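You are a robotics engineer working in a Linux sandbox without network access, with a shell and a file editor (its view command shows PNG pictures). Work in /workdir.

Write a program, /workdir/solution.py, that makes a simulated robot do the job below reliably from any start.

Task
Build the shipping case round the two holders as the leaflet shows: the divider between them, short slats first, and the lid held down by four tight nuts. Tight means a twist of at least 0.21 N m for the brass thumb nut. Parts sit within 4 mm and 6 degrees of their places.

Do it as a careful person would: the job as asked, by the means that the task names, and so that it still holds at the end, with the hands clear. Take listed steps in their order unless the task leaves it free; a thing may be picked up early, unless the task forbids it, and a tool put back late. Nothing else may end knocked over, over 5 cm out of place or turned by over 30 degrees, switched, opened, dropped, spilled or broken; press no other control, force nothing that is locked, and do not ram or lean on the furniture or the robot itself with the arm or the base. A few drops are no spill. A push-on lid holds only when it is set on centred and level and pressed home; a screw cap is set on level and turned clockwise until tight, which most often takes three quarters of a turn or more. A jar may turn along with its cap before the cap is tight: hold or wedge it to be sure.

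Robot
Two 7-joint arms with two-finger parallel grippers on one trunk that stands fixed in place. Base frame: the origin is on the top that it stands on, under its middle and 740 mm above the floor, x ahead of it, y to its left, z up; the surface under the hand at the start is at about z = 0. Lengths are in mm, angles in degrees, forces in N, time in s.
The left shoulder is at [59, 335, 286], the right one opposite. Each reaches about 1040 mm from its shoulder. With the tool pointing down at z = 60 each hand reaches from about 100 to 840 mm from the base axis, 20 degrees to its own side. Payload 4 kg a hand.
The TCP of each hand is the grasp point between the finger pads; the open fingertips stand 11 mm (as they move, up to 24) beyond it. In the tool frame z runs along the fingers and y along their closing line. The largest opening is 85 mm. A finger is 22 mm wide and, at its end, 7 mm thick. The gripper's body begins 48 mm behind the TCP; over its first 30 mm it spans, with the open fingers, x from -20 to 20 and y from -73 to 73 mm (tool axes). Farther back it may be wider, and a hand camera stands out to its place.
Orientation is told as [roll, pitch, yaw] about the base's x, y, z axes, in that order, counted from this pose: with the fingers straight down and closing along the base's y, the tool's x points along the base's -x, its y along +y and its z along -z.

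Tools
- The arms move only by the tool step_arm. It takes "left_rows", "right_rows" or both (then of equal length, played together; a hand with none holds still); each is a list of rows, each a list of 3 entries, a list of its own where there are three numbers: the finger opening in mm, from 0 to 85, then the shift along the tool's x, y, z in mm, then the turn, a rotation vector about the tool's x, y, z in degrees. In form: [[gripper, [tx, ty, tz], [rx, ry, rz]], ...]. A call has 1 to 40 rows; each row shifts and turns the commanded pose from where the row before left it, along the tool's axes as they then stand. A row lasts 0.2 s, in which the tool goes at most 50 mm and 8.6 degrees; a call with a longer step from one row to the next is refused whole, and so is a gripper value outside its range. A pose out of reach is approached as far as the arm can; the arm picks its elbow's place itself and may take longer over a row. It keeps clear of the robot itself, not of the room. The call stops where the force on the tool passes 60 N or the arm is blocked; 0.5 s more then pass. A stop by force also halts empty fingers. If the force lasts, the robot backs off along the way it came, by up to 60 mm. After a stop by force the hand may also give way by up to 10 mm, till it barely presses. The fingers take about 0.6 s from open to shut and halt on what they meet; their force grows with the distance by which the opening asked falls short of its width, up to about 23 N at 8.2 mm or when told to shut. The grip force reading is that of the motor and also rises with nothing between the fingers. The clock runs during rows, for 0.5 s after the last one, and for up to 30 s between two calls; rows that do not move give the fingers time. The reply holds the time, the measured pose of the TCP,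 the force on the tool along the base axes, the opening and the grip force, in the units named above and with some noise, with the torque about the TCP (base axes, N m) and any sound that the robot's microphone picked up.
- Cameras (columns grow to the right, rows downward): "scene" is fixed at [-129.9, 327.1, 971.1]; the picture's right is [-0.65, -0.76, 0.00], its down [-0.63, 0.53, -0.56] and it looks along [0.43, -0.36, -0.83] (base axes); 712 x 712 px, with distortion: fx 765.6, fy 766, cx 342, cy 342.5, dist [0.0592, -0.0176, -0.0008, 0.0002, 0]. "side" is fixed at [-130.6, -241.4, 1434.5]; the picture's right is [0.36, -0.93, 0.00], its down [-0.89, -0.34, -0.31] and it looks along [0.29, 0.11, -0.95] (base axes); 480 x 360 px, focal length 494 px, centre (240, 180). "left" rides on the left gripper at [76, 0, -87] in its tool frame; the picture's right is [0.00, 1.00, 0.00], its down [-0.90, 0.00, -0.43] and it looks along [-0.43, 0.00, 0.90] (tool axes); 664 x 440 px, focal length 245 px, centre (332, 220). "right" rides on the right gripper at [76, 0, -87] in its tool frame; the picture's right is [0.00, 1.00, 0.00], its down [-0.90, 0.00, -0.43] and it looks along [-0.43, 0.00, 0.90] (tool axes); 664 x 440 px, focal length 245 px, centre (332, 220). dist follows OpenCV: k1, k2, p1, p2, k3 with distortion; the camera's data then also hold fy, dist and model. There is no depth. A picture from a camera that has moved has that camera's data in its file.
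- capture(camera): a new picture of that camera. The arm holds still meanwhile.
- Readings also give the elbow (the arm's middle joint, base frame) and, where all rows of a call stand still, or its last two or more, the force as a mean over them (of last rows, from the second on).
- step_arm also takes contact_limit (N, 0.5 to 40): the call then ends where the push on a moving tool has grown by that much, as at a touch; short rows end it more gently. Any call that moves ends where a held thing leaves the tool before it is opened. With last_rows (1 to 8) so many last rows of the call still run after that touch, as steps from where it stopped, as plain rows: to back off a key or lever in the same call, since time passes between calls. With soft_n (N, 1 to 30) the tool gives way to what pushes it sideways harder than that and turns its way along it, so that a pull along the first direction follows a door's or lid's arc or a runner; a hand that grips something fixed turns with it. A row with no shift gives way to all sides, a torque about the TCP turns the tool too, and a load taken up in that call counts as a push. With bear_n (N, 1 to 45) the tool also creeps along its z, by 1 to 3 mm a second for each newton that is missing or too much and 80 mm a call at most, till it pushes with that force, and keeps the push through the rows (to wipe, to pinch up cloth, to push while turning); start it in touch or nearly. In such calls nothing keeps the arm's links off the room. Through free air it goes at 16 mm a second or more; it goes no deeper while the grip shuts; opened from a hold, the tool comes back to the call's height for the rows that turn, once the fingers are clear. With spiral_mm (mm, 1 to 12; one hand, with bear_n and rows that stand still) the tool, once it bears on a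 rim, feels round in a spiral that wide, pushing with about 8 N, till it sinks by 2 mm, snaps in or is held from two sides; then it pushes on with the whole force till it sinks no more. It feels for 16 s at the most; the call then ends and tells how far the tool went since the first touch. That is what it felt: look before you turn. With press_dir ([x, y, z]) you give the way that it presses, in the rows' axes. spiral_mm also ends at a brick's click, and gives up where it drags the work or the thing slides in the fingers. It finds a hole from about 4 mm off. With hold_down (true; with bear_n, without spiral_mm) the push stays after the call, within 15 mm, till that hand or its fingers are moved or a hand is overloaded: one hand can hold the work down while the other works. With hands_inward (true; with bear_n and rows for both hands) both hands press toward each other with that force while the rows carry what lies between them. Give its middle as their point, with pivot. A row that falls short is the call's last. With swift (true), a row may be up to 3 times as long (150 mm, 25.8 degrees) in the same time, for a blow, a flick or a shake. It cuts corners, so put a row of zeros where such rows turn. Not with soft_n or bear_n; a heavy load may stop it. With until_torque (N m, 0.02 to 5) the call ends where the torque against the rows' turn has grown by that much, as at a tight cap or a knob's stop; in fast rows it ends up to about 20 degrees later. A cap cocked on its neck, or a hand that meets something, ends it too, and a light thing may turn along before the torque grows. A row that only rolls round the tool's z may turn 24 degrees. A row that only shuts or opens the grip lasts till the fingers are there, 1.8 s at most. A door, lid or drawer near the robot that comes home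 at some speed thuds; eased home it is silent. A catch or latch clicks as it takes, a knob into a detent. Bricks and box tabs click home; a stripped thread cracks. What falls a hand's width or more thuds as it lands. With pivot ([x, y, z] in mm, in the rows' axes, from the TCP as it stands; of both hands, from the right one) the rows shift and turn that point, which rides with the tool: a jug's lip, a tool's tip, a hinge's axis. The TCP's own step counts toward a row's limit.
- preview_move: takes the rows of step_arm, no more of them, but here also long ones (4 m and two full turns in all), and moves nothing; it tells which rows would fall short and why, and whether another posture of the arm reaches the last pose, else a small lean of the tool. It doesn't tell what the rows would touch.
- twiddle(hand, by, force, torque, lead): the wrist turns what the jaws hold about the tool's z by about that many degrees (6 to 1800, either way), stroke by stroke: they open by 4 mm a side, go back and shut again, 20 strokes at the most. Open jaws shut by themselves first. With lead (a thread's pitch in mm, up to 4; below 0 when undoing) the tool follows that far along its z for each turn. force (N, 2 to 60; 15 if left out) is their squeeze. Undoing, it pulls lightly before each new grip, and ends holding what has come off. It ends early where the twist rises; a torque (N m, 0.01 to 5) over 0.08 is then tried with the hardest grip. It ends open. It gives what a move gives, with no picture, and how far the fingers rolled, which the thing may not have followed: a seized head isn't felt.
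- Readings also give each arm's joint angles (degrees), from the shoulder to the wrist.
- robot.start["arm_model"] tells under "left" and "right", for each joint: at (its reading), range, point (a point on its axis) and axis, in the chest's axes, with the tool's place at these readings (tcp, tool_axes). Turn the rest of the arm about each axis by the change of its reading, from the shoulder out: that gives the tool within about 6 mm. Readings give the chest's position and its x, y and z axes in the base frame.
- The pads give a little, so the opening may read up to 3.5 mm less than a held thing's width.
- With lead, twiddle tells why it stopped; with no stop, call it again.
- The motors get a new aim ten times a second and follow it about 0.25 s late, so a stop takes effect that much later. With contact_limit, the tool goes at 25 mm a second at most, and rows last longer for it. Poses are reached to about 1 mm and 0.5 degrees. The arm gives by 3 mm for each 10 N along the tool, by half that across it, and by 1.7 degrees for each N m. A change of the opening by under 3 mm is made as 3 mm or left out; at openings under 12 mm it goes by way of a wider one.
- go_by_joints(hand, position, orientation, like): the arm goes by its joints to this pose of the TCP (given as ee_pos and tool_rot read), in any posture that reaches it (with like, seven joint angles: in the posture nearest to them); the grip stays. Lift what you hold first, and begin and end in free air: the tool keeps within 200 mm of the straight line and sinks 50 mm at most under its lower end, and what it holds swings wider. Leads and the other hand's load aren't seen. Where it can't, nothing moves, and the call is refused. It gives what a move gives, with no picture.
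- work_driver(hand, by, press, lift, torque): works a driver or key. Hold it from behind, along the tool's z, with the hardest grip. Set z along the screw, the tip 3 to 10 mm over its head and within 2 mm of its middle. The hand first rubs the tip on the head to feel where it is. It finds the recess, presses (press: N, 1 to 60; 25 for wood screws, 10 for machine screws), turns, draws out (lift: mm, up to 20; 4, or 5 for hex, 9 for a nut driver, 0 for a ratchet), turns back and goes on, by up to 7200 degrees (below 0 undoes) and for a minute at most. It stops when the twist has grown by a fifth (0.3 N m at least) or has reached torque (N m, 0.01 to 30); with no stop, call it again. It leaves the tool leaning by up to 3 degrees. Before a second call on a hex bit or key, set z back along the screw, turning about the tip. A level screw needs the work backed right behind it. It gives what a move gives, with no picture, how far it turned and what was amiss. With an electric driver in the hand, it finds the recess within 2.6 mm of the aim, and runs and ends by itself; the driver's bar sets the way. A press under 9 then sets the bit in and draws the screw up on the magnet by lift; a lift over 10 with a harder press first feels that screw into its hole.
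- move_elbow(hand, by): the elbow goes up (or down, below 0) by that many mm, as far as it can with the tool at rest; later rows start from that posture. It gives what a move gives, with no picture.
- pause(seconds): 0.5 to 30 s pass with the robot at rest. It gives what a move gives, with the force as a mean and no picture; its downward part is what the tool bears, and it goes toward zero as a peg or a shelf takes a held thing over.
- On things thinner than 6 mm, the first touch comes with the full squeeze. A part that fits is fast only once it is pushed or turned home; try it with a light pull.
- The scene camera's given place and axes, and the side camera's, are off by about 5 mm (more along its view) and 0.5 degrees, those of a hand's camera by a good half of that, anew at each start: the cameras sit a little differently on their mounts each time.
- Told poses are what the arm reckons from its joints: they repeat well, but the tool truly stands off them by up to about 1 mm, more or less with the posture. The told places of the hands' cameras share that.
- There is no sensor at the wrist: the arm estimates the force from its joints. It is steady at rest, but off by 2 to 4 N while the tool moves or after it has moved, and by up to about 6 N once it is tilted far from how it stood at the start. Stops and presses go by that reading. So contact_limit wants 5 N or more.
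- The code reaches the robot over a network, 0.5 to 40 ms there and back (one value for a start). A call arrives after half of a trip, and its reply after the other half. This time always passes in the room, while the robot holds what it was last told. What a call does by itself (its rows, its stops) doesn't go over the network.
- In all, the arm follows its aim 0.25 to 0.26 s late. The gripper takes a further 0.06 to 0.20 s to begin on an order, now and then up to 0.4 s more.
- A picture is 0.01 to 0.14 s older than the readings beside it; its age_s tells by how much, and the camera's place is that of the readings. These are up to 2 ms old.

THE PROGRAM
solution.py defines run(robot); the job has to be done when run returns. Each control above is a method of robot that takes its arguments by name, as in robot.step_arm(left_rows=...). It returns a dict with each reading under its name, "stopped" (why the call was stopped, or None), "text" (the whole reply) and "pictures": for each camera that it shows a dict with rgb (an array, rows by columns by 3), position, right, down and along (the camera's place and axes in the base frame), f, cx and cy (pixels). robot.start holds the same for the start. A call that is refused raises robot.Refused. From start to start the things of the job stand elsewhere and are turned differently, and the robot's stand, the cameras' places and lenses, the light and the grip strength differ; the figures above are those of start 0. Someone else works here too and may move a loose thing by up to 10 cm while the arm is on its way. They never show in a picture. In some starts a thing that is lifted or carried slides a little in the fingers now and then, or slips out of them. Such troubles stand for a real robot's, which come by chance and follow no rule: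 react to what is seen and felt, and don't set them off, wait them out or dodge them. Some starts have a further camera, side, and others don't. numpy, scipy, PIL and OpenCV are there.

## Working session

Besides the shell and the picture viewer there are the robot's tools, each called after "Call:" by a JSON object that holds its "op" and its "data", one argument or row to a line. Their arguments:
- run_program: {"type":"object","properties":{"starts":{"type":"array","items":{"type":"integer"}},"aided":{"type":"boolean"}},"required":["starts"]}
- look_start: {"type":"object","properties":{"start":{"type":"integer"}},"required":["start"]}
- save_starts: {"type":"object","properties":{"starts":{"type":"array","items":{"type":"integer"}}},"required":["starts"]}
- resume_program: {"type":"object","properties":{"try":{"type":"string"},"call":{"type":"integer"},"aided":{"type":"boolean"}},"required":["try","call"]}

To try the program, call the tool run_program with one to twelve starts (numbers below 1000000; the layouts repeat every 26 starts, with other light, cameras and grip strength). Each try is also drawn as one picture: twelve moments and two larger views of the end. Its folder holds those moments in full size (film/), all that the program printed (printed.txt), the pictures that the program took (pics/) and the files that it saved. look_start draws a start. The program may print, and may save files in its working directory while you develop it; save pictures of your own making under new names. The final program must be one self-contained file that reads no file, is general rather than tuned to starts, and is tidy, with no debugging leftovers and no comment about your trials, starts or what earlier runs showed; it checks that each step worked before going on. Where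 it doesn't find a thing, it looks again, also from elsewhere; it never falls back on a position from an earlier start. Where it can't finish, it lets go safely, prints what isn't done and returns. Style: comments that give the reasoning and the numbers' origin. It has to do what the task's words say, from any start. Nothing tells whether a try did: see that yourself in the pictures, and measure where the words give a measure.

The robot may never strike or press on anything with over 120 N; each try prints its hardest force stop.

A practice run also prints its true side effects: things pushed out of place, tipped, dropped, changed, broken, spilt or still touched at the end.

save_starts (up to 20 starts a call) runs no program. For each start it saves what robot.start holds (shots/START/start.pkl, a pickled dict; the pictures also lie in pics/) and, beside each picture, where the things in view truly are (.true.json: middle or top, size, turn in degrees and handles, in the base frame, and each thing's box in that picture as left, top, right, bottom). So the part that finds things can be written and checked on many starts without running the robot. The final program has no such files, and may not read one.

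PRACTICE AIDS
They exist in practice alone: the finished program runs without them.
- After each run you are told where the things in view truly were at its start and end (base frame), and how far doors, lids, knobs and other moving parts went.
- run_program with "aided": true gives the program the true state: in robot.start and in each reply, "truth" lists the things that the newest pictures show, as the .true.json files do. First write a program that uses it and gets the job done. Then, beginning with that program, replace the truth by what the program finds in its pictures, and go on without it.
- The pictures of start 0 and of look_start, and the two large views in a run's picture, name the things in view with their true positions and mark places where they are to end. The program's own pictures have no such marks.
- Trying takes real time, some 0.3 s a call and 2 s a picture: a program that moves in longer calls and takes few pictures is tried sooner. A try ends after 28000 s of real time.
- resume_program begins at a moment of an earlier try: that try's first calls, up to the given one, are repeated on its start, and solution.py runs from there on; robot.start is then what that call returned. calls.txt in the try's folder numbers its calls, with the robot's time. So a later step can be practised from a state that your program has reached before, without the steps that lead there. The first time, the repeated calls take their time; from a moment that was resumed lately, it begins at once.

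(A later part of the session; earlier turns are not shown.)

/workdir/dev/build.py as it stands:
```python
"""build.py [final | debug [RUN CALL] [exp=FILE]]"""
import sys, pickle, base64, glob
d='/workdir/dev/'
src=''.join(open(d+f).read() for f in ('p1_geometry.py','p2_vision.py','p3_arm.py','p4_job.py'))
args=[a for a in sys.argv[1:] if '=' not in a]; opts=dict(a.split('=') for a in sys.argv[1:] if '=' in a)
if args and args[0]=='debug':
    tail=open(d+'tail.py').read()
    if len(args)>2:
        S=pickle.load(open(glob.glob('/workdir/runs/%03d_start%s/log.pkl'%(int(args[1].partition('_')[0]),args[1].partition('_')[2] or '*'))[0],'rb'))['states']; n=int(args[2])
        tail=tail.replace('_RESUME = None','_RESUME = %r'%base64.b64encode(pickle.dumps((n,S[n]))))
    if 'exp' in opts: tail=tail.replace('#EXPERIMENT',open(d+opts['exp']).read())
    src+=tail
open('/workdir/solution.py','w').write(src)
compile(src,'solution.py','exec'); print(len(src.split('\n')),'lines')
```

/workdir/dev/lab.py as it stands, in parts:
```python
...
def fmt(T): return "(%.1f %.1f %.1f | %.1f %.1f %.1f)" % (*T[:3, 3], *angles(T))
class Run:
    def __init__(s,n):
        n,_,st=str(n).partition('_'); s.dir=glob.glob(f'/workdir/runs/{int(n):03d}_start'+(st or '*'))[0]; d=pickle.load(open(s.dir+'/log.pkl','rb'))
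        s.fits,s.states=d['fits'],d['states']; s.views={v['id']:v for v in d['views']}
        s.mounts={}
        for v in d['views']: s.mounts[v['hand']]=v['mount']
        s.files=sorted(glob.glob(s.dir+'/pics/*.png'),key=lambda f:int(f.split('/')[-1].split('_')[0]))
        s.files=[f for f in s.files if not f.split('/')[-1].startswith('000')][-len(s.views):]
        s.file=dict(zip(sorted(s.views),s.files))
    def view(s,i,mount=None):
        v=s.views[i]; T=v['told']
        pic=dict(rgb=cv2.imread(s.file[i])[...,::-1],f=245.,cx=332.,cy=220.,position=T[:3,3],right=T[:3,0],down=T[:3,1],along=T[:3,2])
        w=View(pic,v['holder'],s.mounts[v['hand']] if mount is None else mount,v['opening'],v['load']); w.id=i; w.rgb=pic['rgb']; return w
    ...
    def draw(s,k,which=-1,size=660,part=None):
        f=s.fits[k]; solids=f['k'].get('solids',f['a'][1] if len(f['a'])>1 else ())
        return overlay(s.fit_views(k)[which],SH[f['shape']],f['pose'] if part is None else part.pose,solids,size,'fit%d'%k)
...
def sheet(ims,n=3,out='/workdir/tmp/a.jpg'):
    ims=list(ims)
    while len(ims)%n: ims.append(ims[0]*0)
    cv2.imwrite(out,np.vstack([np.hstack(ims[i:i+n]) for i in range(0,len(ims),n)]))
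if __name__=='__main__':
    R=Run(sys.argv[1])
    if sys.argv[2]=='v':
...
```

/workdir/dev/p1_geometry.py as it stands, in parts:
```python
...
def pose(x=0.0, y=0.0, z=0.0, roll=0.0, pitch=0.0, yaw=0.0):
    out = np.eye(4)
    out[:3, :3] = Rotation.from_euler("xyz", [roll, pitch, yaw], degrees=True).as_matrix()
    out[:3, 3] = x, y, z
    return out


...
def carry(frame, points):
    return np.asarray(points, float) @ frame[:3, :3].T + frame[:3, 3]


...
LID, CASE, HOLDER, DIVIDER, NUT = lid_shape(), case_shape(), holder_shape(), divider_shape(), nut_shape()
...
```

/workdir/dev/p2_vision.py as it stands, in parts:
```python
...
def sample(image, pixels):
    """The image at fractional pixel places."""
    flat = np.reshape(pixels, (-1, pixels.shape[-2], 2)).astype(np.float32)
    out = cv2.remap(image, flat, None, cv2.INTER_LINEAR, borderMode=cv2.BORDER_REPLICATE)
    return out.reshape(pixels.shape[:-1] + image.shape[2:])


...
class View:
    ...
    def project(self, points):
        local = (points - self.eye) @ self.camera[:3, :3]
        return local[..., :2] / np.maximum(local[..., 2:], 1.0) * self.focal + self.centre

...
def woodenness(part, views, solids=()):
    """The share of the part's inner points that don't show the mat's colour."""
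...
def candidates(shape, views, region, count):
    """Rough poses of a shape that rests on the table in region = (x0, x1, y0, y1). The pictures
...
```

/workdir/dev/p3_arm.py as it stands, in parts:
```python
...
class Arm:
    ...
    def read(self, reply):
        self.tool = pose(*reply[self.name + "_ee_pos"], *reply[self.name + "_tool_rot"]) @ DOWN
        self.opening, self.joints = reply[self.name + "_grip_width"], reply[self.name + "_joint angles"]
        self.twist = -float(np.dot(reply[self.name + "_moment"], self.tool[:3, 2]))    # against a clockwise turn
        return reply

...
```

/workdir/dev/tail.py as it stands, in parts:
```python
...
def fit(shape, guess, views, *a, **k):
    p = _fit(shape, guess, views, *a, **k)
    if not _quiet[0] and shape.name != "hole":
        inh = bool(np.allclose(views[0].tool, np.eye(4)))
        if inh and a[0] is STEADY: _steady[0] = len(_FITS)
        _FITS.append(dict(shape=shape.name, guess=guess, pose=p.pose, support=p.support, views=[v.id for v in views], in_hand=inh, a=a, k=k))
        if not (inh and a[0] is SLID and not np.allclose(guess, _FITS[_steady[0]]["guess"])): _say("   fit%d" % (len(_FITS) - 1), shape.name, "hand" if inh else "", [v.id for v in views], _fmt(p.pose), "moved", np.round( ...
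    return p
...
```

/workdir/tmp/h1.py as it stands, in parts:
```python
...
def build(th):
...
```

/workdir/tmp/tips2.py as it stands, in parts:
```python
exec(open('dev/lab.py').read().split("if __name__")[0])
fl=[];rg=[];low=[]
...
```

```bash
cd /workdir && python3 - <<'E'
s=open('dev/lab.py').read()
s=s.replace("""s.dir=glob.glob(f'/workdir/runs/{n:03d}_*')[0]""","""n,_,st=str(n).partition('_'); s.dir=glob.glob(f'/workdir/runs/{int(n):03d}_start'+(st or '*'))[0]""").replace("R=Run(int(sys.argv[1]))","R=Run(sys.argv[1])")
open('dev/lab.py','w').write(s)
s=open('dev/build.py').read()
s=s.replace("""glob.glob(f'/workdir/runs/{int(args[1]):03d}_*/log.pkl')[0]""","""glob.glob('/workdir/runs/%03d_start%s/log.pkl'%(int(args[1].partition('_')[0]),args[1].partition('_')[2] or '*'))[0]""")
open('dev/build.py','w').write(s)
E
cat > dev/lg <<'E'
#!/bin/bash
# lg RUN_START PATTERN BEFORE AFTER [max]
r=${1%_*}; s=${1#*_}
grep -m ${5:-99} -B$3 -A$4 -- "$2" /workdir/runs/$(printf %03d $r)_start$s/log.txt | sed -E "s/ M \[[^]]*\]//; s/step_arm //; s/'(left|right)_rows': //; s/'contact_limit': /cl/; s/; the commanded pose.*//; s/ r[0-9.]+ / /" | cut -c1-${W:-210}
E
chmod +x dev/lg; dev/lg 17_1 '!!' 7 1 2; echo; dev/lg 17_2 '!!' 3 1 1
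```

```text
#119 t192.6 right {1} [384.9, 109.0, 243.7] [0.0, 27.4, -177.1] F [-0.7, -0.7, -0.9] w 26.0 q [76, 27, 13, 91, 24, 52, -75]  
   fit57 short slat  [120] (392.9 108.5 11.2 | -0.1 0.0 3.0) moved [0.3, -0.7, -0.3, 0.0, -0.0, 0.1] s0.74
== call 120 real 275s: do_step, 16 steps left, next short slat
#121 t198.1 right {23} [252.4, -252.8, 244.5] [0.2, 19.8, 1.1] F [0.0, 0.8, 2.1] w 26.0 q [-47, 23, -80, 115, 12, 78, 141]  
   fit58 short slat  [122] (248.6 -253.2 -0.1 | 0.0 0.0 1.4) moved [0.3, -0.4, -0.1, 0.0, 0.0, 0.1] s1.00
#123 t199.8 right {5} [252.7, -254.2, 70.8] [-0.4, 20.2, 1.4] F [-0.4, 0.5, 0.6] w 26.0 q [-24, 43, -55, 130, 34, 49, 124]  
   fit59 short slat  [124] (249.5 -254.2 0.5 | 0.0 -0.0 -1.2) moved [0.8, -1.0, 0.5, -0.0, -0.0, -2.6] s0.21
!! TROUBLE the short slat isn't where it was
#125 t207.6 right {36, cl24} [252.8, -253.7, 243.2] [-0.4, 20.0, 1.4] F [1.7, 2.4, -0.7] w 26.0 q [-46, 24, -80, 115, 13, 78, 140]  
--
#248 t367.1 right {7} [203.2, -451.3, 247.3] [-0.1, 19.8, -12.7] F [-0.2, 1.5, 0.5] w 17.9 q [77, -34, 78, 121, 26, 88, 154]  
== call 248 real 502s: insert, 12 steps left, next short slat
   fit116 short slat hand [249] (-5.6 -0.3 30.4 | 179.9 -19.9 0.2) moved [0.2, 0.3, -0.1, -0.0, -0.0, -0.2] s0.88
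   fit117 short slat hand [249] (-5.5 -0.1 32.0 | 179.9 -21.4 0.3) moved [0.8, 0.1, -1.5, -0.0, 1.5, -0.3] s0.88
#250 t370.5 right {12} [445.5, -68.6, 263.6] [0.1, 20.0, 2.1] F [1.7, 2.0, 1.8] w 17.9 q [176, -59, 94, 68, 41, 106, 114]  
#251 t371.4 right {3} [445.5, -69.5, 275.5] [0.2, 19.8, 2.1] F [-0.2, 1.6, 0.5] w 17.9 q [176, -58, 94, 66, 41, 108, 115]  
#253 t372.2 right {1} [445.6, -68.8, 274.0] [0.7, 19.7, 2.3] F [-0.2, 2.6, 0.9] w 17.9 q [175, -58, 94, 67, 41, 107, 115]  
!! TROUBLE the right hand didn't get where it was sent: out of reach
#254 t374.7 right {16} [224.9, -411.9, 251.8] [-0.3, 19.6, -11.4] F [-0.3, 1.8, -0.6] w 17.9 q [101, -58, 62, 120, 31, 104, 115]  

#17 t39.4 left {9} [474.5, 403.5, 307.8] [0.0, 17.2, 55.3] F [-0.7, 0.4, -0.9] w 85.2 q [23, 50, 93, 78, -50, 117, -176]  
#18 t40.1 left {3} [472.9, 403.5, 311.0] [-0.1, 17.3, 55.3] F [-0.6, 0.4, 0.3] w 85.2 q [23, 50, 93, 77, -49, 118, -176]  
#20 t40.9 left {3} [472.8, 403.5, 311.0] [-0.6, 17.0, 55.1] F [-0.6, 0.7, -0.2] w 85.2 q [23, 49, 93, 78, -49, 117, -175]  
!! TROUBLE the left hand didn't get where it was sent: out of reach
#21 t42.3 right {1, cl24} [420.6, -500.4, 302.0] [-0.3, -0.5, -40.0] F [0.4, 0.0, 0.7] w 85.2 q [-38, 14, -16, 92, 4, 74, 161]  
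```

```bash
cd /workdir && dev/lg 17_3 '!!' 8 0; echo; dev/lg 17_5 '!!' 5 0; dev/lg 17_6 'detect holder' 0 0
```

```text
   detect long slat 6.1s (247.6 330.3 -0.4 | 0.0 0.0 178.0)s1.00 (269.2 257.5 -0.2 | -0.1 -0.0 179.5)s1.00 (303.7 165.0 0.0 | 0.2 0.1 9.4)s1.00 (310.9 220.0 -0.2 | 0.1 0.0 0.8)s1.00 (225.5 421.2 -0.4 | 0.1 0.0 
   detect short slat 2.9s
== call 26 real 116s: do_step, 20 steps left, next divider
#27 t63.4 left {11} [418.5, 500.5, 300.7] [-0.3, -0.1, 40.3] F [2.9, -0.6, -0.3] w 85.1 q [-74, 29, -74, 92, 28, 80, 137]  
#28 t67.1 right {16} [451.5, -391.8, 226.7] [0.1, -0.3, -154.6] F [0.2, 0.1, 0.6] w 26.4 q [-12, 17, -3, 102, 1, 61, 33]  
   fit0 divider  [29] (451.9 -391.6 6.1 | 0.0 0.0 25.2) moved [0.6, -0.2, 0.1, 0.0, 0.0, -0.1] s0.58
#30 t67.9 right {1} [452.3, -391.0, 186.7] [0.3, 0.4, -154.5] F [-0.4, 0.1, 0.7] w 26.4 q [-12, 20, -3, 106, 2, 53, 33]  
   fit1 divider  [31] (445.3 -394.5 6.0 | 0.0 -0.0 27.6) moved [-7.2, 0.2, -0.0, 0.0, -0.0, 2.3] s0.42
!! TROUBLE the divider isn't where it was
--
   fit167 short slat  [328, 326] (191.4 -462.5 -0.8 | -0.0 -0.1 20.2) moved [0.1, 0.1, -0.8, -0.0, -0.1, 0.0] s0.94
#329 t465.1 right {1, cl8} [198.2, -460.2, 28.0] [-0.2, 33.7, 20.2] F [0.9, 0.4, 1.0] w 38.0 q [-55, 67, -64, 132, 62, 80, 139]  
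#330 t466.2 right {1} [198.2, -460.1, 27.9] [-0.2, 33.7, 20.2] F [0.8, 0.4, 1.2] w 18.2 q [-55, 67, -64, 132, 62, 80, 139]  
#331 t468.2 right {7} [198.5, -458.8, 247.2] [-0.2, 33.7, 20.2] F [2.1, 0.3, 0.1] w 18.2 q [-72, 42, -93, 119, 34, 103, 161]  
== call 331 real 687s: insert, 8 steps left, next short slat
   fit168 short slat hand [332] (-9.9 0.4 28.1 | -180.0 33.8 -179.9) moved [-0.1, 0.4, -0.1, -0.0, -0.1, -0.1] s0.85
   fit169 short slat hand [332] (-9.6 0.5 30.0 | -179.9 35.7 -179.8) moved [-1.5, 0.5, -1.6, -0.0, -1.9, -0.2] s0.88
#333 t470.3 right {26} [175.0, -331.2, 231.2] [-7.0, 25.6, -12.8] F [6.3, -9.0, -0.8] w 44.6 q [-71, 25, -92, 126, 14, 81, 136] stopped in row 8 (right hand): the arm was blocked
!! TROUBLE the right hand didn't get where it was sent: stopped in row 8 (right hand): the arm was blocked
#334 t471.4 right {11} [176.1, -358.2, 252.8] [-5.5, 28.2, -7.4] F [0.3, 0.3, -1.1] w 0.0 q [-75, 29, -96, 123, 17, 89, 141] stopped in row 3 (right hand): the held thing left the tool
!! TROUBLE the short slat slipped out of the fingers

== call 285 real 545s: do_step, 8 steps left, next short slat
#286 t383.2 right {24} [208.6, -470.2, 244.8] [0.0, 19.9, 0.7] F [0.5, 2.4, 0.7] w 37.5 q [-96, 28, -90, 118, 28, 86, 173]  
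   fit162 short slat  [287] (205.6 -472.0 -0.1 | 0.0 -0.0 1.0) moved [0.6, 0.1, -0.1, 0.0, -0.0, 0.0] s0.99
#288 t384.7 right {5} [210.2, -471.4, 71.0] [0.1, 20.2, 1.2] F [-0.1, 1.2, 1.2] w 37.5 q [-74, 52, -70, 133, 55, 68, 144]  
   fit163 short slat  [289] (208.6 -471.3 0.1 | -0.0 0.0 1.7) moved [3.0, 0.7, 0.1, -0.0, 0.0, 0.7] s0.07
!! TROUBLE the short slat isn't where it was
   detect holder 4.7s
--
   detect holder 7.0s
--
   detect holder 1.8s
--
   detect holder 1.5s
--
   detect holder 1.5s
--
   detect holder 2.0s
--
   detect holder 1.9s
--
   detect holder 1.9s
```

```bash
cd /workdir && python3 - <<'E'
exec(open('dev/lab.py').read().split("if __name__")[0])
R=Run('17_1'); R5=Run('17_5'); R6=Run('17_6'); R3=Run('17_3')
def full(R,i): return cv2.copyMakeBorder(cv2.imread(R.file[i])[:,2:662],110,110,0,0,0)
ids=sorted(R6.views)
sheet([R.draw(59),R5.draw(163),R3.draw(0),full(R6,ids[0]),full(R6,ids[1]),full(R6,ids[2])])
import json
for r,i in ((R,124),(R5,289)):
    print(open(r.file[i].replace('.png','.json')).read()[:400].replace('\n',''))
E
```

```text
{"position": [213.2, -253.9, 178.2], "right": [-0.0266, 0.9996, -0.0056], "down": [0.9952, 0.0271, 0.0941], "along": [0.0942, -0.003, -0.9956], "f": 245.0, "cx": 332.0, "cy": 220.0, "age_s": 0.034}
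{"position": [170.6, -471.7, 178.2], "right": [-0.0207, 0.9998, 0.0006], "down": [0.9956, 0.0206, 0.0921], "along": [0.092, 0.0025, -0.9958], "f": 245.0, "cx": 332.0, "cy": 220.0, "age_s": 0.02}
```

View /workdir/tmp/a.jpg

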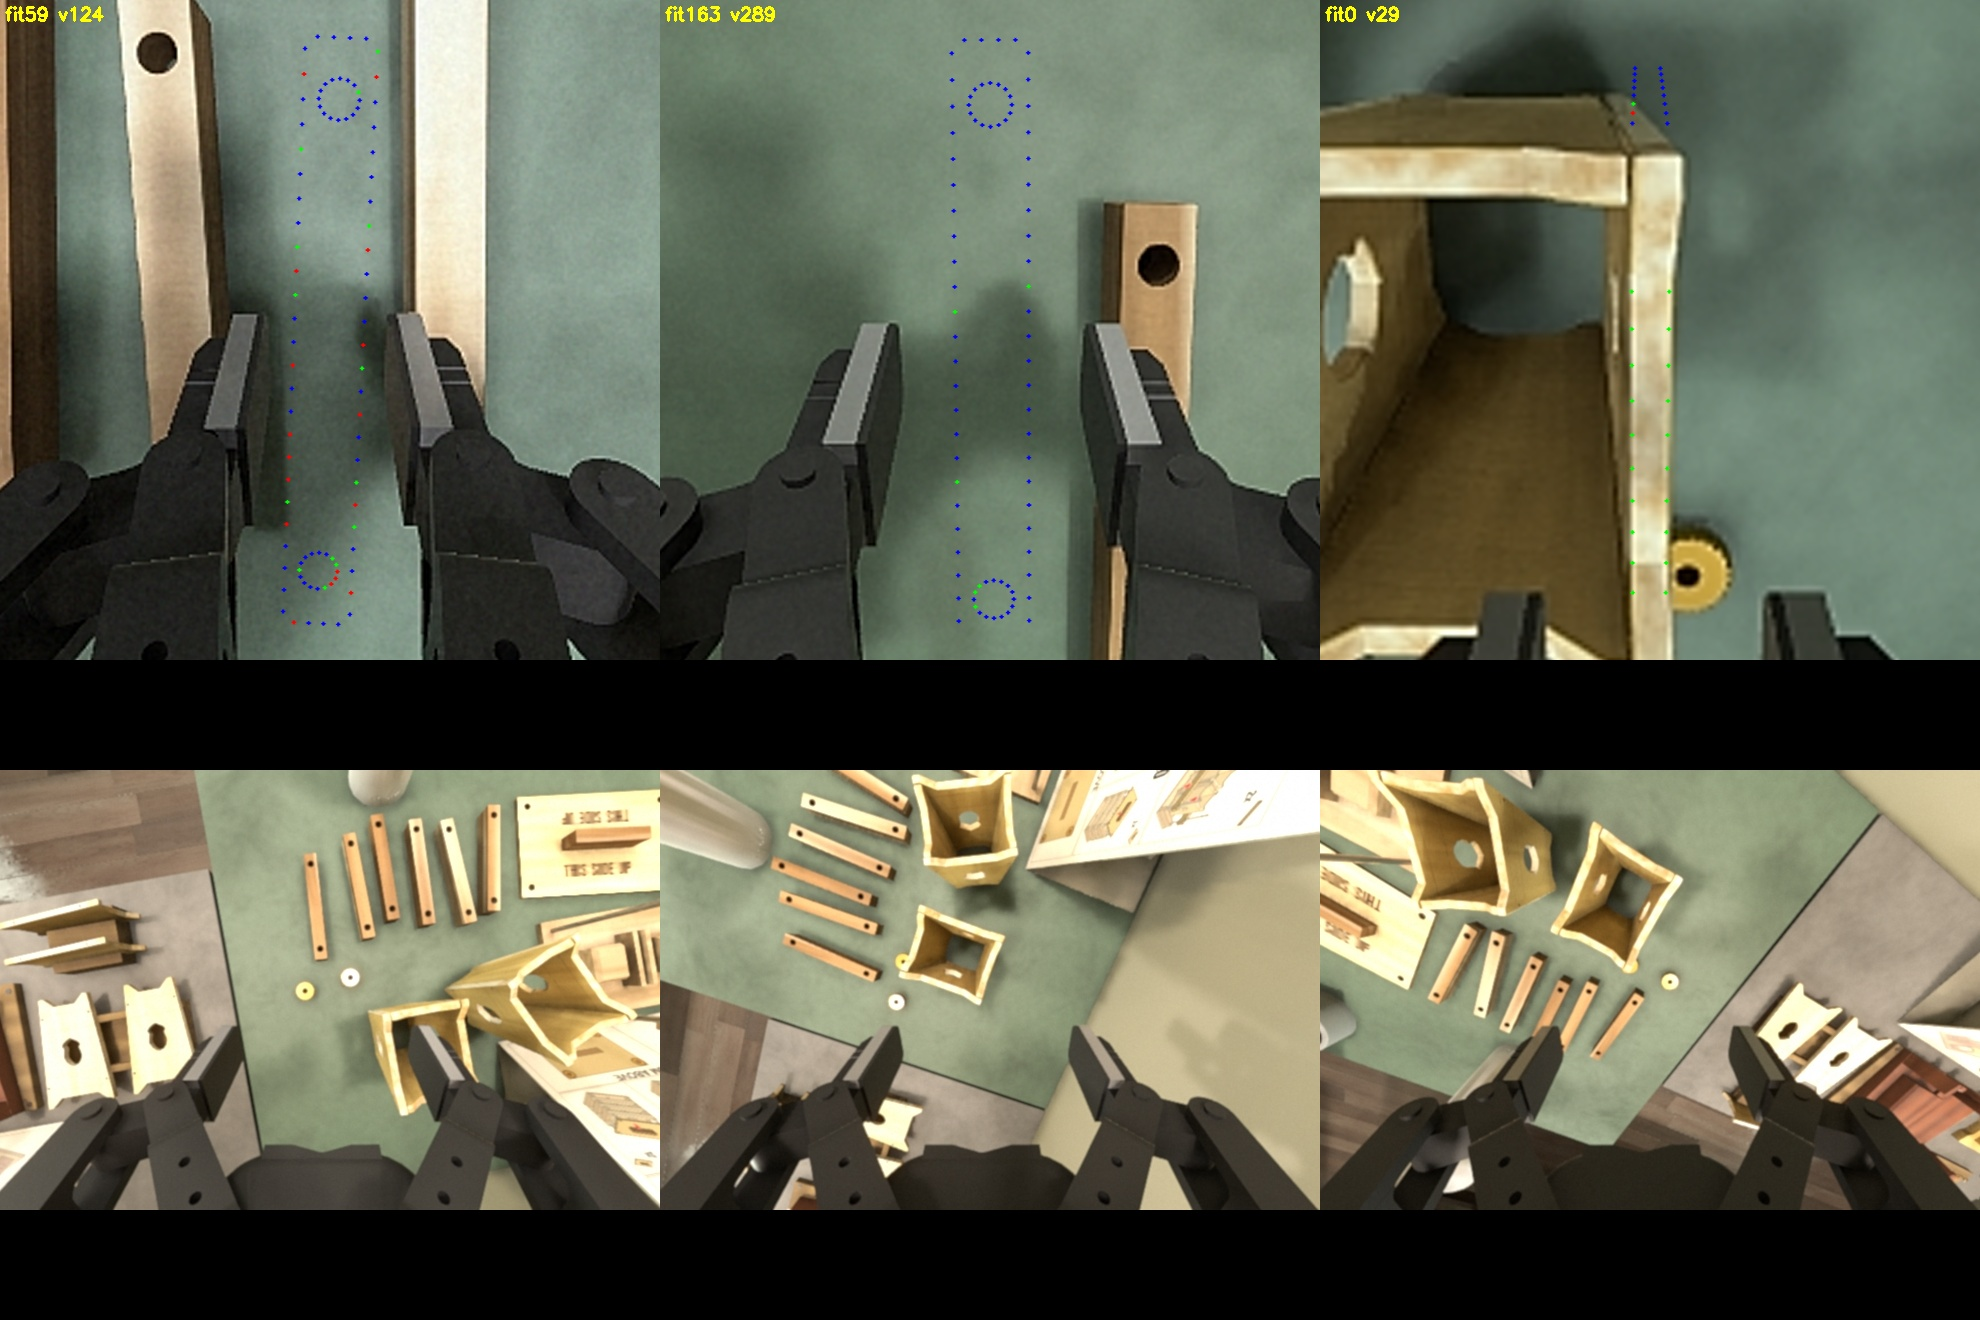

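```bash
cd /workdir && dev/lg 17_3 'detect holder\|detect div' 0 0 6; dev/lg 17_2 'detect holder\|detect div' 0 0; cat > tmp/h2.py <<'E'
exec(open('dev/lab.py').read().split("if __name__")[0])
for name in ('17_6','17_3'):
    R=Run(name); ids=sorted(R.views)[:6]; vs=[R.view(i) for i in ids]
    for g in candidates(HOLDER,vs,(110,660,-690,100),5):
        p=fit(HOLDER,g,vs); print(name,fmt(g),fmt(p.pose),'%.2f'%p.support,woodenness(p,vs))
        if p.support>.5:
            P=carry(p.pose,HOLDER.inner); v=vs[1]; print(sample(v.image,v.project(P)).astype(int).tolist(),sample(v.warmth,v.project(P)))
E
python3 tmp/h2.py
```

```text
   detect holder 4.0s (440.5 -357.0 -0.2 | 0.1 -0.1 25.1)s0.92 (427.2 -237.1 -0.5 | -0.1 0.2 178.0)s0.92
   detect divider 1.2s (451.4 -391.8 4.2 | -0.0 -0.0 25.4)s0.61
--
   detect holder 5.1s
   detect divider 1.0s (470.7 264.5 5.2 | 0.0 0.0 104.5)s0.89
--
   detect holder 2.5s (462.3 -412.1 -0.1 | 0.1 -0.1 27.9)s0.90 (426.7 -237.0 -0.5 | -0.2 0.1 177.9)s0.90
   detect divider 0.6s
   detect holder 5.1s (442.4 -268.7 -0.2 | -0.4 0.1 171.0)s0.89 (429.7 -143.0 -0.3 | -0.2 0.1 175.7)s0.82
   detect divider 1.6s (440.4 -108.4 6.0 | -0.0 -0.0 176.1)s0.76
--
   detect holder 5.2s (442.2 -268.3 -0.3 | -0.5 0.0 171.0)s0.91 (430.0 -143.1 -0.2 | -0.2 0.2 175.7)s0.85
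   detect divider 1.2s (441.4 -108.7 5.6 | 0.0 0.0 175.8)s0.81
--
   detect holder 1.7s
   detect divider 0.6s (455.4 350.7 6.2 | 0.0 0.0 89.9)s0.86
--
   detect holder 2.0s (442.9 -268.3 -0.3 | -0.5 0.1 170.9)s0.91 (429.8 -142.9 -0.3 | -0.2 0.1 175.8)s0.86
--
   detect holder 1.7s
--
   detect holder 2.4s (368.3 -326.2 -0.5 | -0.3 -0.1 175.8)s0.90 (429.5 -142.8 -0.5 | -0.2 0.0 175.8)s0.83
--
   detect holder 1.6s
17_6 (448.0 -378.0 0.0 | 0.0 0.0 0.0) (448.9 -377.7 -0.3 | 0.1 0.0 0.1) 0.83 0.3142857142857143
[[254, 254, 218], [254, 254, 188], [254, 254, 211], [254, 254, 221], [254, 254, 213], [254, 254, 232], [254, 254, 207], [254, 254, 191]] [0.03 0.03 0.03 0.03 0.03 0.03 0.03 0.03]
17_6 (420.0 -242.0 0.0 | 0.0 0.0 27.1) (419.0 -241.5 0.2 | 0.2 0.1 25.8) 0.82 0.45454545454545453
[[254, 254, 209], [254, 253, 214], [254, 254, 199], [254, 254, 200], [254, 254, 232], [254, 254, 203], [255, 254, 216], [255, 254, 210]] [0.03 0.03 0.03 0.03 0.03 0.03 0.03 0.03]
17_6 (296.0 98.0 0.0 | 0.0 0.0 3.4) (295.5 97.3 0.3 | 0.1 0.0 1.7) 0.18 0.5555555555555556
17_6 (402.0 -630.0 0.0 | 0.0 0.0 13.5) (401.7 -630.9 0.0 | -0.1 -0.0 14.2) 0.15 0.75
17_6 (402.0 -688.0 0.0 | 0.0 0.0 0.0) (402.3 -689.7 -0.0 | -0.1 -0.0 -0.7) 0.16 1.0
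17_3 (440.0 -358.0 0.0 | 0.0 0.0 23.7) (440.5 -357.0 -0.2 | 0.1 -0.1 25.1) 0.92 1.0
[[237, 233, 184], [230, 210, 149], [233, 229, 189], [230, 227, 188], [227, 220, 174], [236, 237, 202], [236, 228, 181], [225, 209, 154]] [0.1  0.13 0.1  0.1  0.1  0.09 0.11 0.13]
17_3 (426.0 -238.0 0.0 | 0.0 0.0 179.4) (427.2 -237.1 -0.5 | -0.1 0.2 178.0) 0.92 1.0
[[236, 238, 206], [229, 219, 171], [237, 234, 187], [241, 238, 195], [238, 231, 176], [235, 229, 177], [229, 217, 168], [230, 219, 169]] [0.08 0.11 0.09 0.09 0.1  0.1  0.11 0.11]
17_3 (404.0 -628.0 0.0 | 0.0 0.0 13.5) (403.9 -628.8 0.2 | -0.1 -0.1 11.6) 0.17 1.0
17_3 (574.0 -68.0 0.0 | 0.0 0.0 6.8) (574.6 -68.5 0.2 | -0.2 0.0 6.6) 0.28 1.0
17_3 (370.0 98.0 0.0 | 0.0 0.0 13.5) (369.1 98.0 0.4 | -0.0 -0.0 12.9) 0.26 0.6923076923076923
```

```bash
cd /workdir && awk '/19 steps left/{f=1} /doesn.t go in/{exit} f' runs/017_start2/log.txt | sed -E "s/step_arm //; s/'(left|right)_rows': //; s/'contact_limit': /cl/; s/; the commanded pose.*//; s/ r[0-9.]+ / /; s/ q \[[^]]*\]//" | grep -v " case " | cut -c1-170 | head -60
```

```text
== call 74 real 228s: do_step, 19 steps left, next holder
#75 t145.4 left {19} [421.1, 499.8, 301.2] [0.1, 0.0, 39.7] F [-0.5, 0.0, 0.1] M [0.18, 0.01, 0.04] w 13.9  
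#76 t150.7 right {20} [435.9, -306.0, 231.3] [-4.2, -0.2, 171.2] F [-0.4, -0.5, 0.1] M [0.08, -0.12, 0.06] w 27.6  
   fit15 holder  [77] (442.6 -269.8 0.6 | -0.2 0.1 170.9) moved [-0.6, 0.4, 0.6, -0.2, 0.1, -0.1] s0.99
#78 t151.8 right {3} [436.7, -304.9, 183.0] [-4.2, 0.1, 170.7] F [-0.3, -0.3, 0.6] M [-0.07, -0.11, 0.17] w 27.6  
   fit16 holder  [79] (442.7 -270.4 0.8 | 0.1 0.1 171.0) moved [-0.4, 0.3, 0.8, 0.1, 0.1, 0.1] s0.96
   fit17 holder  [77, 79] (442.8 -270.1 0.7 | -0.0 0.1 170.9) moved [-0.1, -0.2, 0.7, -0.0, 0.1, -0.0] s0.97
#80 t154.5 right {10, cl8} [437.0, -305.8, 140.5] [-3.7, 0.1, 171.1] F [-0.2, -0.9, 1.3] M [-0.07, -0.02, 0.21] w 27.6  
   fit18 holder  [81, 79] (442.4 -270.6 0.2 | 0.1 -0.1 170.9) moved [0.1, 0.4, 0.2, 0.1, -0.1, -0.0] s0.85
#82 t155.6 right {1} [436.9, -305.7, 140.6] [-3.7, 0.2, 171.1] F [-0.2, -0.8, 1.4] M [-0.09, -0.06, 0.21] w 7.7  
#83 t157.7 right {7} [436.7, -305.4, 357.8] [-3.6, 0.2, 171.2] F [0.9, -0.1, -2.7] M [-0.18, 0.09, 0.11] w 7.7  
== call 83 real 247s: insert, 19 steps left, next holder
   fit19 holder hand [84] (0.0 -26.3 142.4 | -176.3 0.1 179.9) moved [-0.6, -0.0, -0.1, -0.1, 0.2, 0.1] s0.86
   fit20 holder hand [84] (0.1 -26.3 142.4 | -176.3 0.1 179.9) moved [-0.7, -0.1, -0.1, -0.1, 0.2, 0.1] s0.87
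#85 t160.4 right {10} [305.3, 57.9, 425.9] [-3.7, 0.1, 180.0] F [-0.3, 0.4, -2.0] M [-0.2, -0.13, 0.16] w 7.7  
#87 t162.0 right {4} [405.2, 7.7, 355.7] [-4.1, -0.1, 179.5] F [-0.2, -0.3, -1.5] M [-0.17, -0.17, 0.25] w 7.7  
   fit22 holder hand [88] (-0.1 -26.2 142.3 | -176.3 0.1 -179.9) moved [0.2, 0.1, 0.1, 0.0, -0.1, -0.2] s0.86
   fit23 holder hand [88] (-0.2 -26.1 142.3 | -176.3 0.2 -179.9) moved [0.2, 0.2, 0.1, 0.1, -0.1, -0.2] s0.84
#89 t169.4 right {34, cl8} [404.5, 8.7, 190.2] [-3.7, -0.1, -179.8] F [1.1, 0.4, 0.5] M [-0.3, 0.0, 0.2] w 7.7  
   fit25 holder hand [90] (0.0 -25.8 142.2 | -176.2 0.1 -180.0) moved [-0.1, 0.3, 0.1, 0.1, 0.0, 0.1] s0.94
   fit26 holder hand [90] (0.0 -25.8 142.2 | -176.2 0.1 -180.0) moved [-0.2, 0.4, 0.2, 0.1, 0.0, 0.1] s0.94
#91 t170.6 right {3, cl8} [405.0, 9.3, 185.1] [-3.7, -0.1, -179.8] F [-0.2, 0.6, 0.0] M [-0.26, -0.21, 0.2] w 7.7  
#92 t171.3 right {1, cl8} [403.7, 9.2, 179.7] [-4.1, -0.1, -179.8] F [-0.2, 0.1, -2.3] M [-0.15, -0.03, 0.0] w 7.7  
   misfit 1.08 [40.5 40.4 40.6 40.4]
#93 t172.1 right {1, cl8} [405.0, 9.1, 178.5] [-4.1, -0.1, -179.9] F [-0.9, 1.0, -1.3] M [-0.38, -0.25, 0.12] w 7.7  
   misfit 0.69 [39.3 39.2 39.4 39.2]
#94 t173.7 right {8, cl8} [405.5, 8.9, 168.2] [-3.9, 0.1, -179.9] F [-0.8, 0.1, -1.2] M [-0.08, -0.29, 0.09] w 7.7 stopped in row 5 (right hand): the force on the tool ch
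   fit27 holder hand [95] (-0.2 -25.5 142.2 | -176.0 0.2 -179.9) moved [0.2, 0.3, -0.1, 0.1, -0.1, -0.1] s0.94
   fit28 holder hand [95] (-0.2 -25.5 142.2 | -176.0 0.2 -179.9) moved [0.2, 0.3, -0.0, 0.1, -0.1, -0.1] s0.94
   misfit 1.50 [28.8 28.9 28.7 28.8]
#96 t182.1 right {39, cl16} [405.2, 7.8, 358.9] [-3.9, 0.0, -179.9] F [-0.6, -1.1, -1.9] M [0.1, -0.17, 0.08] w 7.7  
== call 96 real 283s: insert, 19 steps left, next holder
   fit29 holder hand [97] (-0.3 -25.6 142.2 | -176.1 0.2 -179.9) moved [0.1, -0.1, 0.1, -0.0, -0.0, 0.0] s0.86
   fit30 holder hand [97] (-0.3 -25.6 142.2 | -176.1 0.2 -179.9) moved [0.1, -0.1, 0.1, -0.0, -0.1, 0.1] s0.86
#98 t183.7 right {5} [304.5, 109.4, 425.5] [-3.7, 0.0, -179.8] F [1.4, -0.8, -1.7] M [0.2, 0.08, 0.3] w 7.7  
#100 t185.5 right {5} [405.0, 8.2, 355.8] [-4.2, 0.0, -179.8] F [-0.1, 0.3, -1.3] M [-0.2, -0.09, 0.2] w 7.7  
   fit32 holder hand [101] (-0.3 -25.8 142.2 | -176.1 0.2 -179.9) moved [0.0, -0.2, -0.0, -0.1, -0.0, -0.0] s0.82
   fit33 holder hand [101] (-0.3 -25.9 142.2 | -176.2 0.2 -179.9) moved [0.1, -0.2, -0.1, -0.1, -0.0, -0.0] s0.83
#102 t193.1 right {35, cl8} [405.3, 9.8, 192.3] [-4.2, 0.0, -179.8] F [-0.3, 1.5, -1.0] M [-0.26, -0.2, 0.25] w 7.7  
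   fit35 holder hand [103] (-0.2 -25.7 142.1 | -176.1 0.2 -179.9) moved [-0.1, 0.1, 0.1, -0.0, 0.0, -0.0] s0.95
   fit36 holder hand [103] (-0.2 -25.7 142.1 | -176.1 0.2 -179.9) moved [-0.1, 0.1, 0.1, -0.0, 0.0, -0.0] s0.95
#104 t194.3 right {3, cl8} [404.0, 9.0, 184.2] [-4.1, 0.0, 179.7] F [0.5, -0.1, -3.4] M [-0.06, -0.03, 0.11] w 7.7  
#105 t195.0 right {1, cl8} [404.4, 8.5, 178.2] [-3.5, -0.1, -179.8] F [-0.4, 0.9, -0.6] M [-0.23, -0.26, 0.08] w 7.7  
   misfit 1.70 [38.9 39.3 39.  39.4]
#106 t195.7 right {1, cl8} [404.3, 8.5, 179.2] [-4.2, 0.1, -179.8] F [0.0, 1.1, -2.3] M [-0.15, -0.19, 0.23] w 7.7  
   misfit 0.18 [40.7 40.6 40.6 40.5]
#107 t197.3 right {8, cl8} [405.4, 8.6, 168.2] [-4.1, 0.1, -179.8] F [-1.2, -0.5, -0.4] M [-0.2, -0.37, 0.08] w 7.7 stopped in row 5 (right hand): the force on the tool c
   fit37 holder hand [108] (-0.2 -25.6 142.2 | -176.0 0.2 -179.9) moved [0.0, 0.2, -0.1, 0.1, -0.0, -0.1] s0.95
   fit38 holder hand [108] (-0.2 -25.6 142.2 | -176.0 0.2 -179.9) moved [0.0, 0.2, -0.1, 0.1, -0.0, -0.1] s0.95
   misfit 1.18 [29.5 29.5 29.4 29.4]
#109 t205.7 right {39, cl16} [403.9, 10.2, 359.0] [-4.1, 0.1, -179.8] F [-1.9, -0.1, -3.2] M [0.01, -0.35, 0.09] w 7.7  
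== call 109 real 317s: insert, 19 steps left, next holder
   fit39 holder hand [110] (-0.3 -25.6 142.2 | -176.1 0.2 -179.9) moved [0.0, -0.1, 0.0, -0.0, -0.0, 0.1] s0.85
   fit40 holder hand [110] (-0.3 -25.6 142.2 | -176.1 0.2 -179.9) moved [0.0, -0.1, 0.0, -0.0, -0.0, 0.1] s0.85
#111 t207.3 right {5} [304.7, 109.9, 424.9] [-4.0, 0.2, 179.7] F [-0.9, -0.6, -0.9] M [0.05, -0.22, 0.07] w 7.7  
#113 t209.0 right {5} [405.4, 7.9, 356.1] [-4.0, 0.0, -179.8] F [-0.4, 0.4, -2.6] M [-0.16, 0.01, 0.28] w 7.7  
   fit42 holder hand [114] (-0.3 -25.6 142.1 | -176.1 0.2 -179.9) moved [0.1, 0.1, 0.0, 0.0, -0.0, 0.0] s0.83
   fit43 holder hand [114] (-0.3 -25.6 142.1 | -176.0 0.2 -179.9) moved [0.1, 0.1, 0.1, 0.0, -0.0, 0.0] s0.83
#115 t216.6 right {35, cl8} [405.4, 9.2, 192.1] [-4.0, 0.0, -179.8] F [0.4, 0.0, -1.7] M [-0.11, -0.21, 0.2] w 7.7  
   fit45 holder hand [116] (-0.2 -25.6 142.1 | -176.1 0.2 -180.0) moved [-0.1, -0.0, 0.1, -0.1, 0.0, 0.0] s0.96
```

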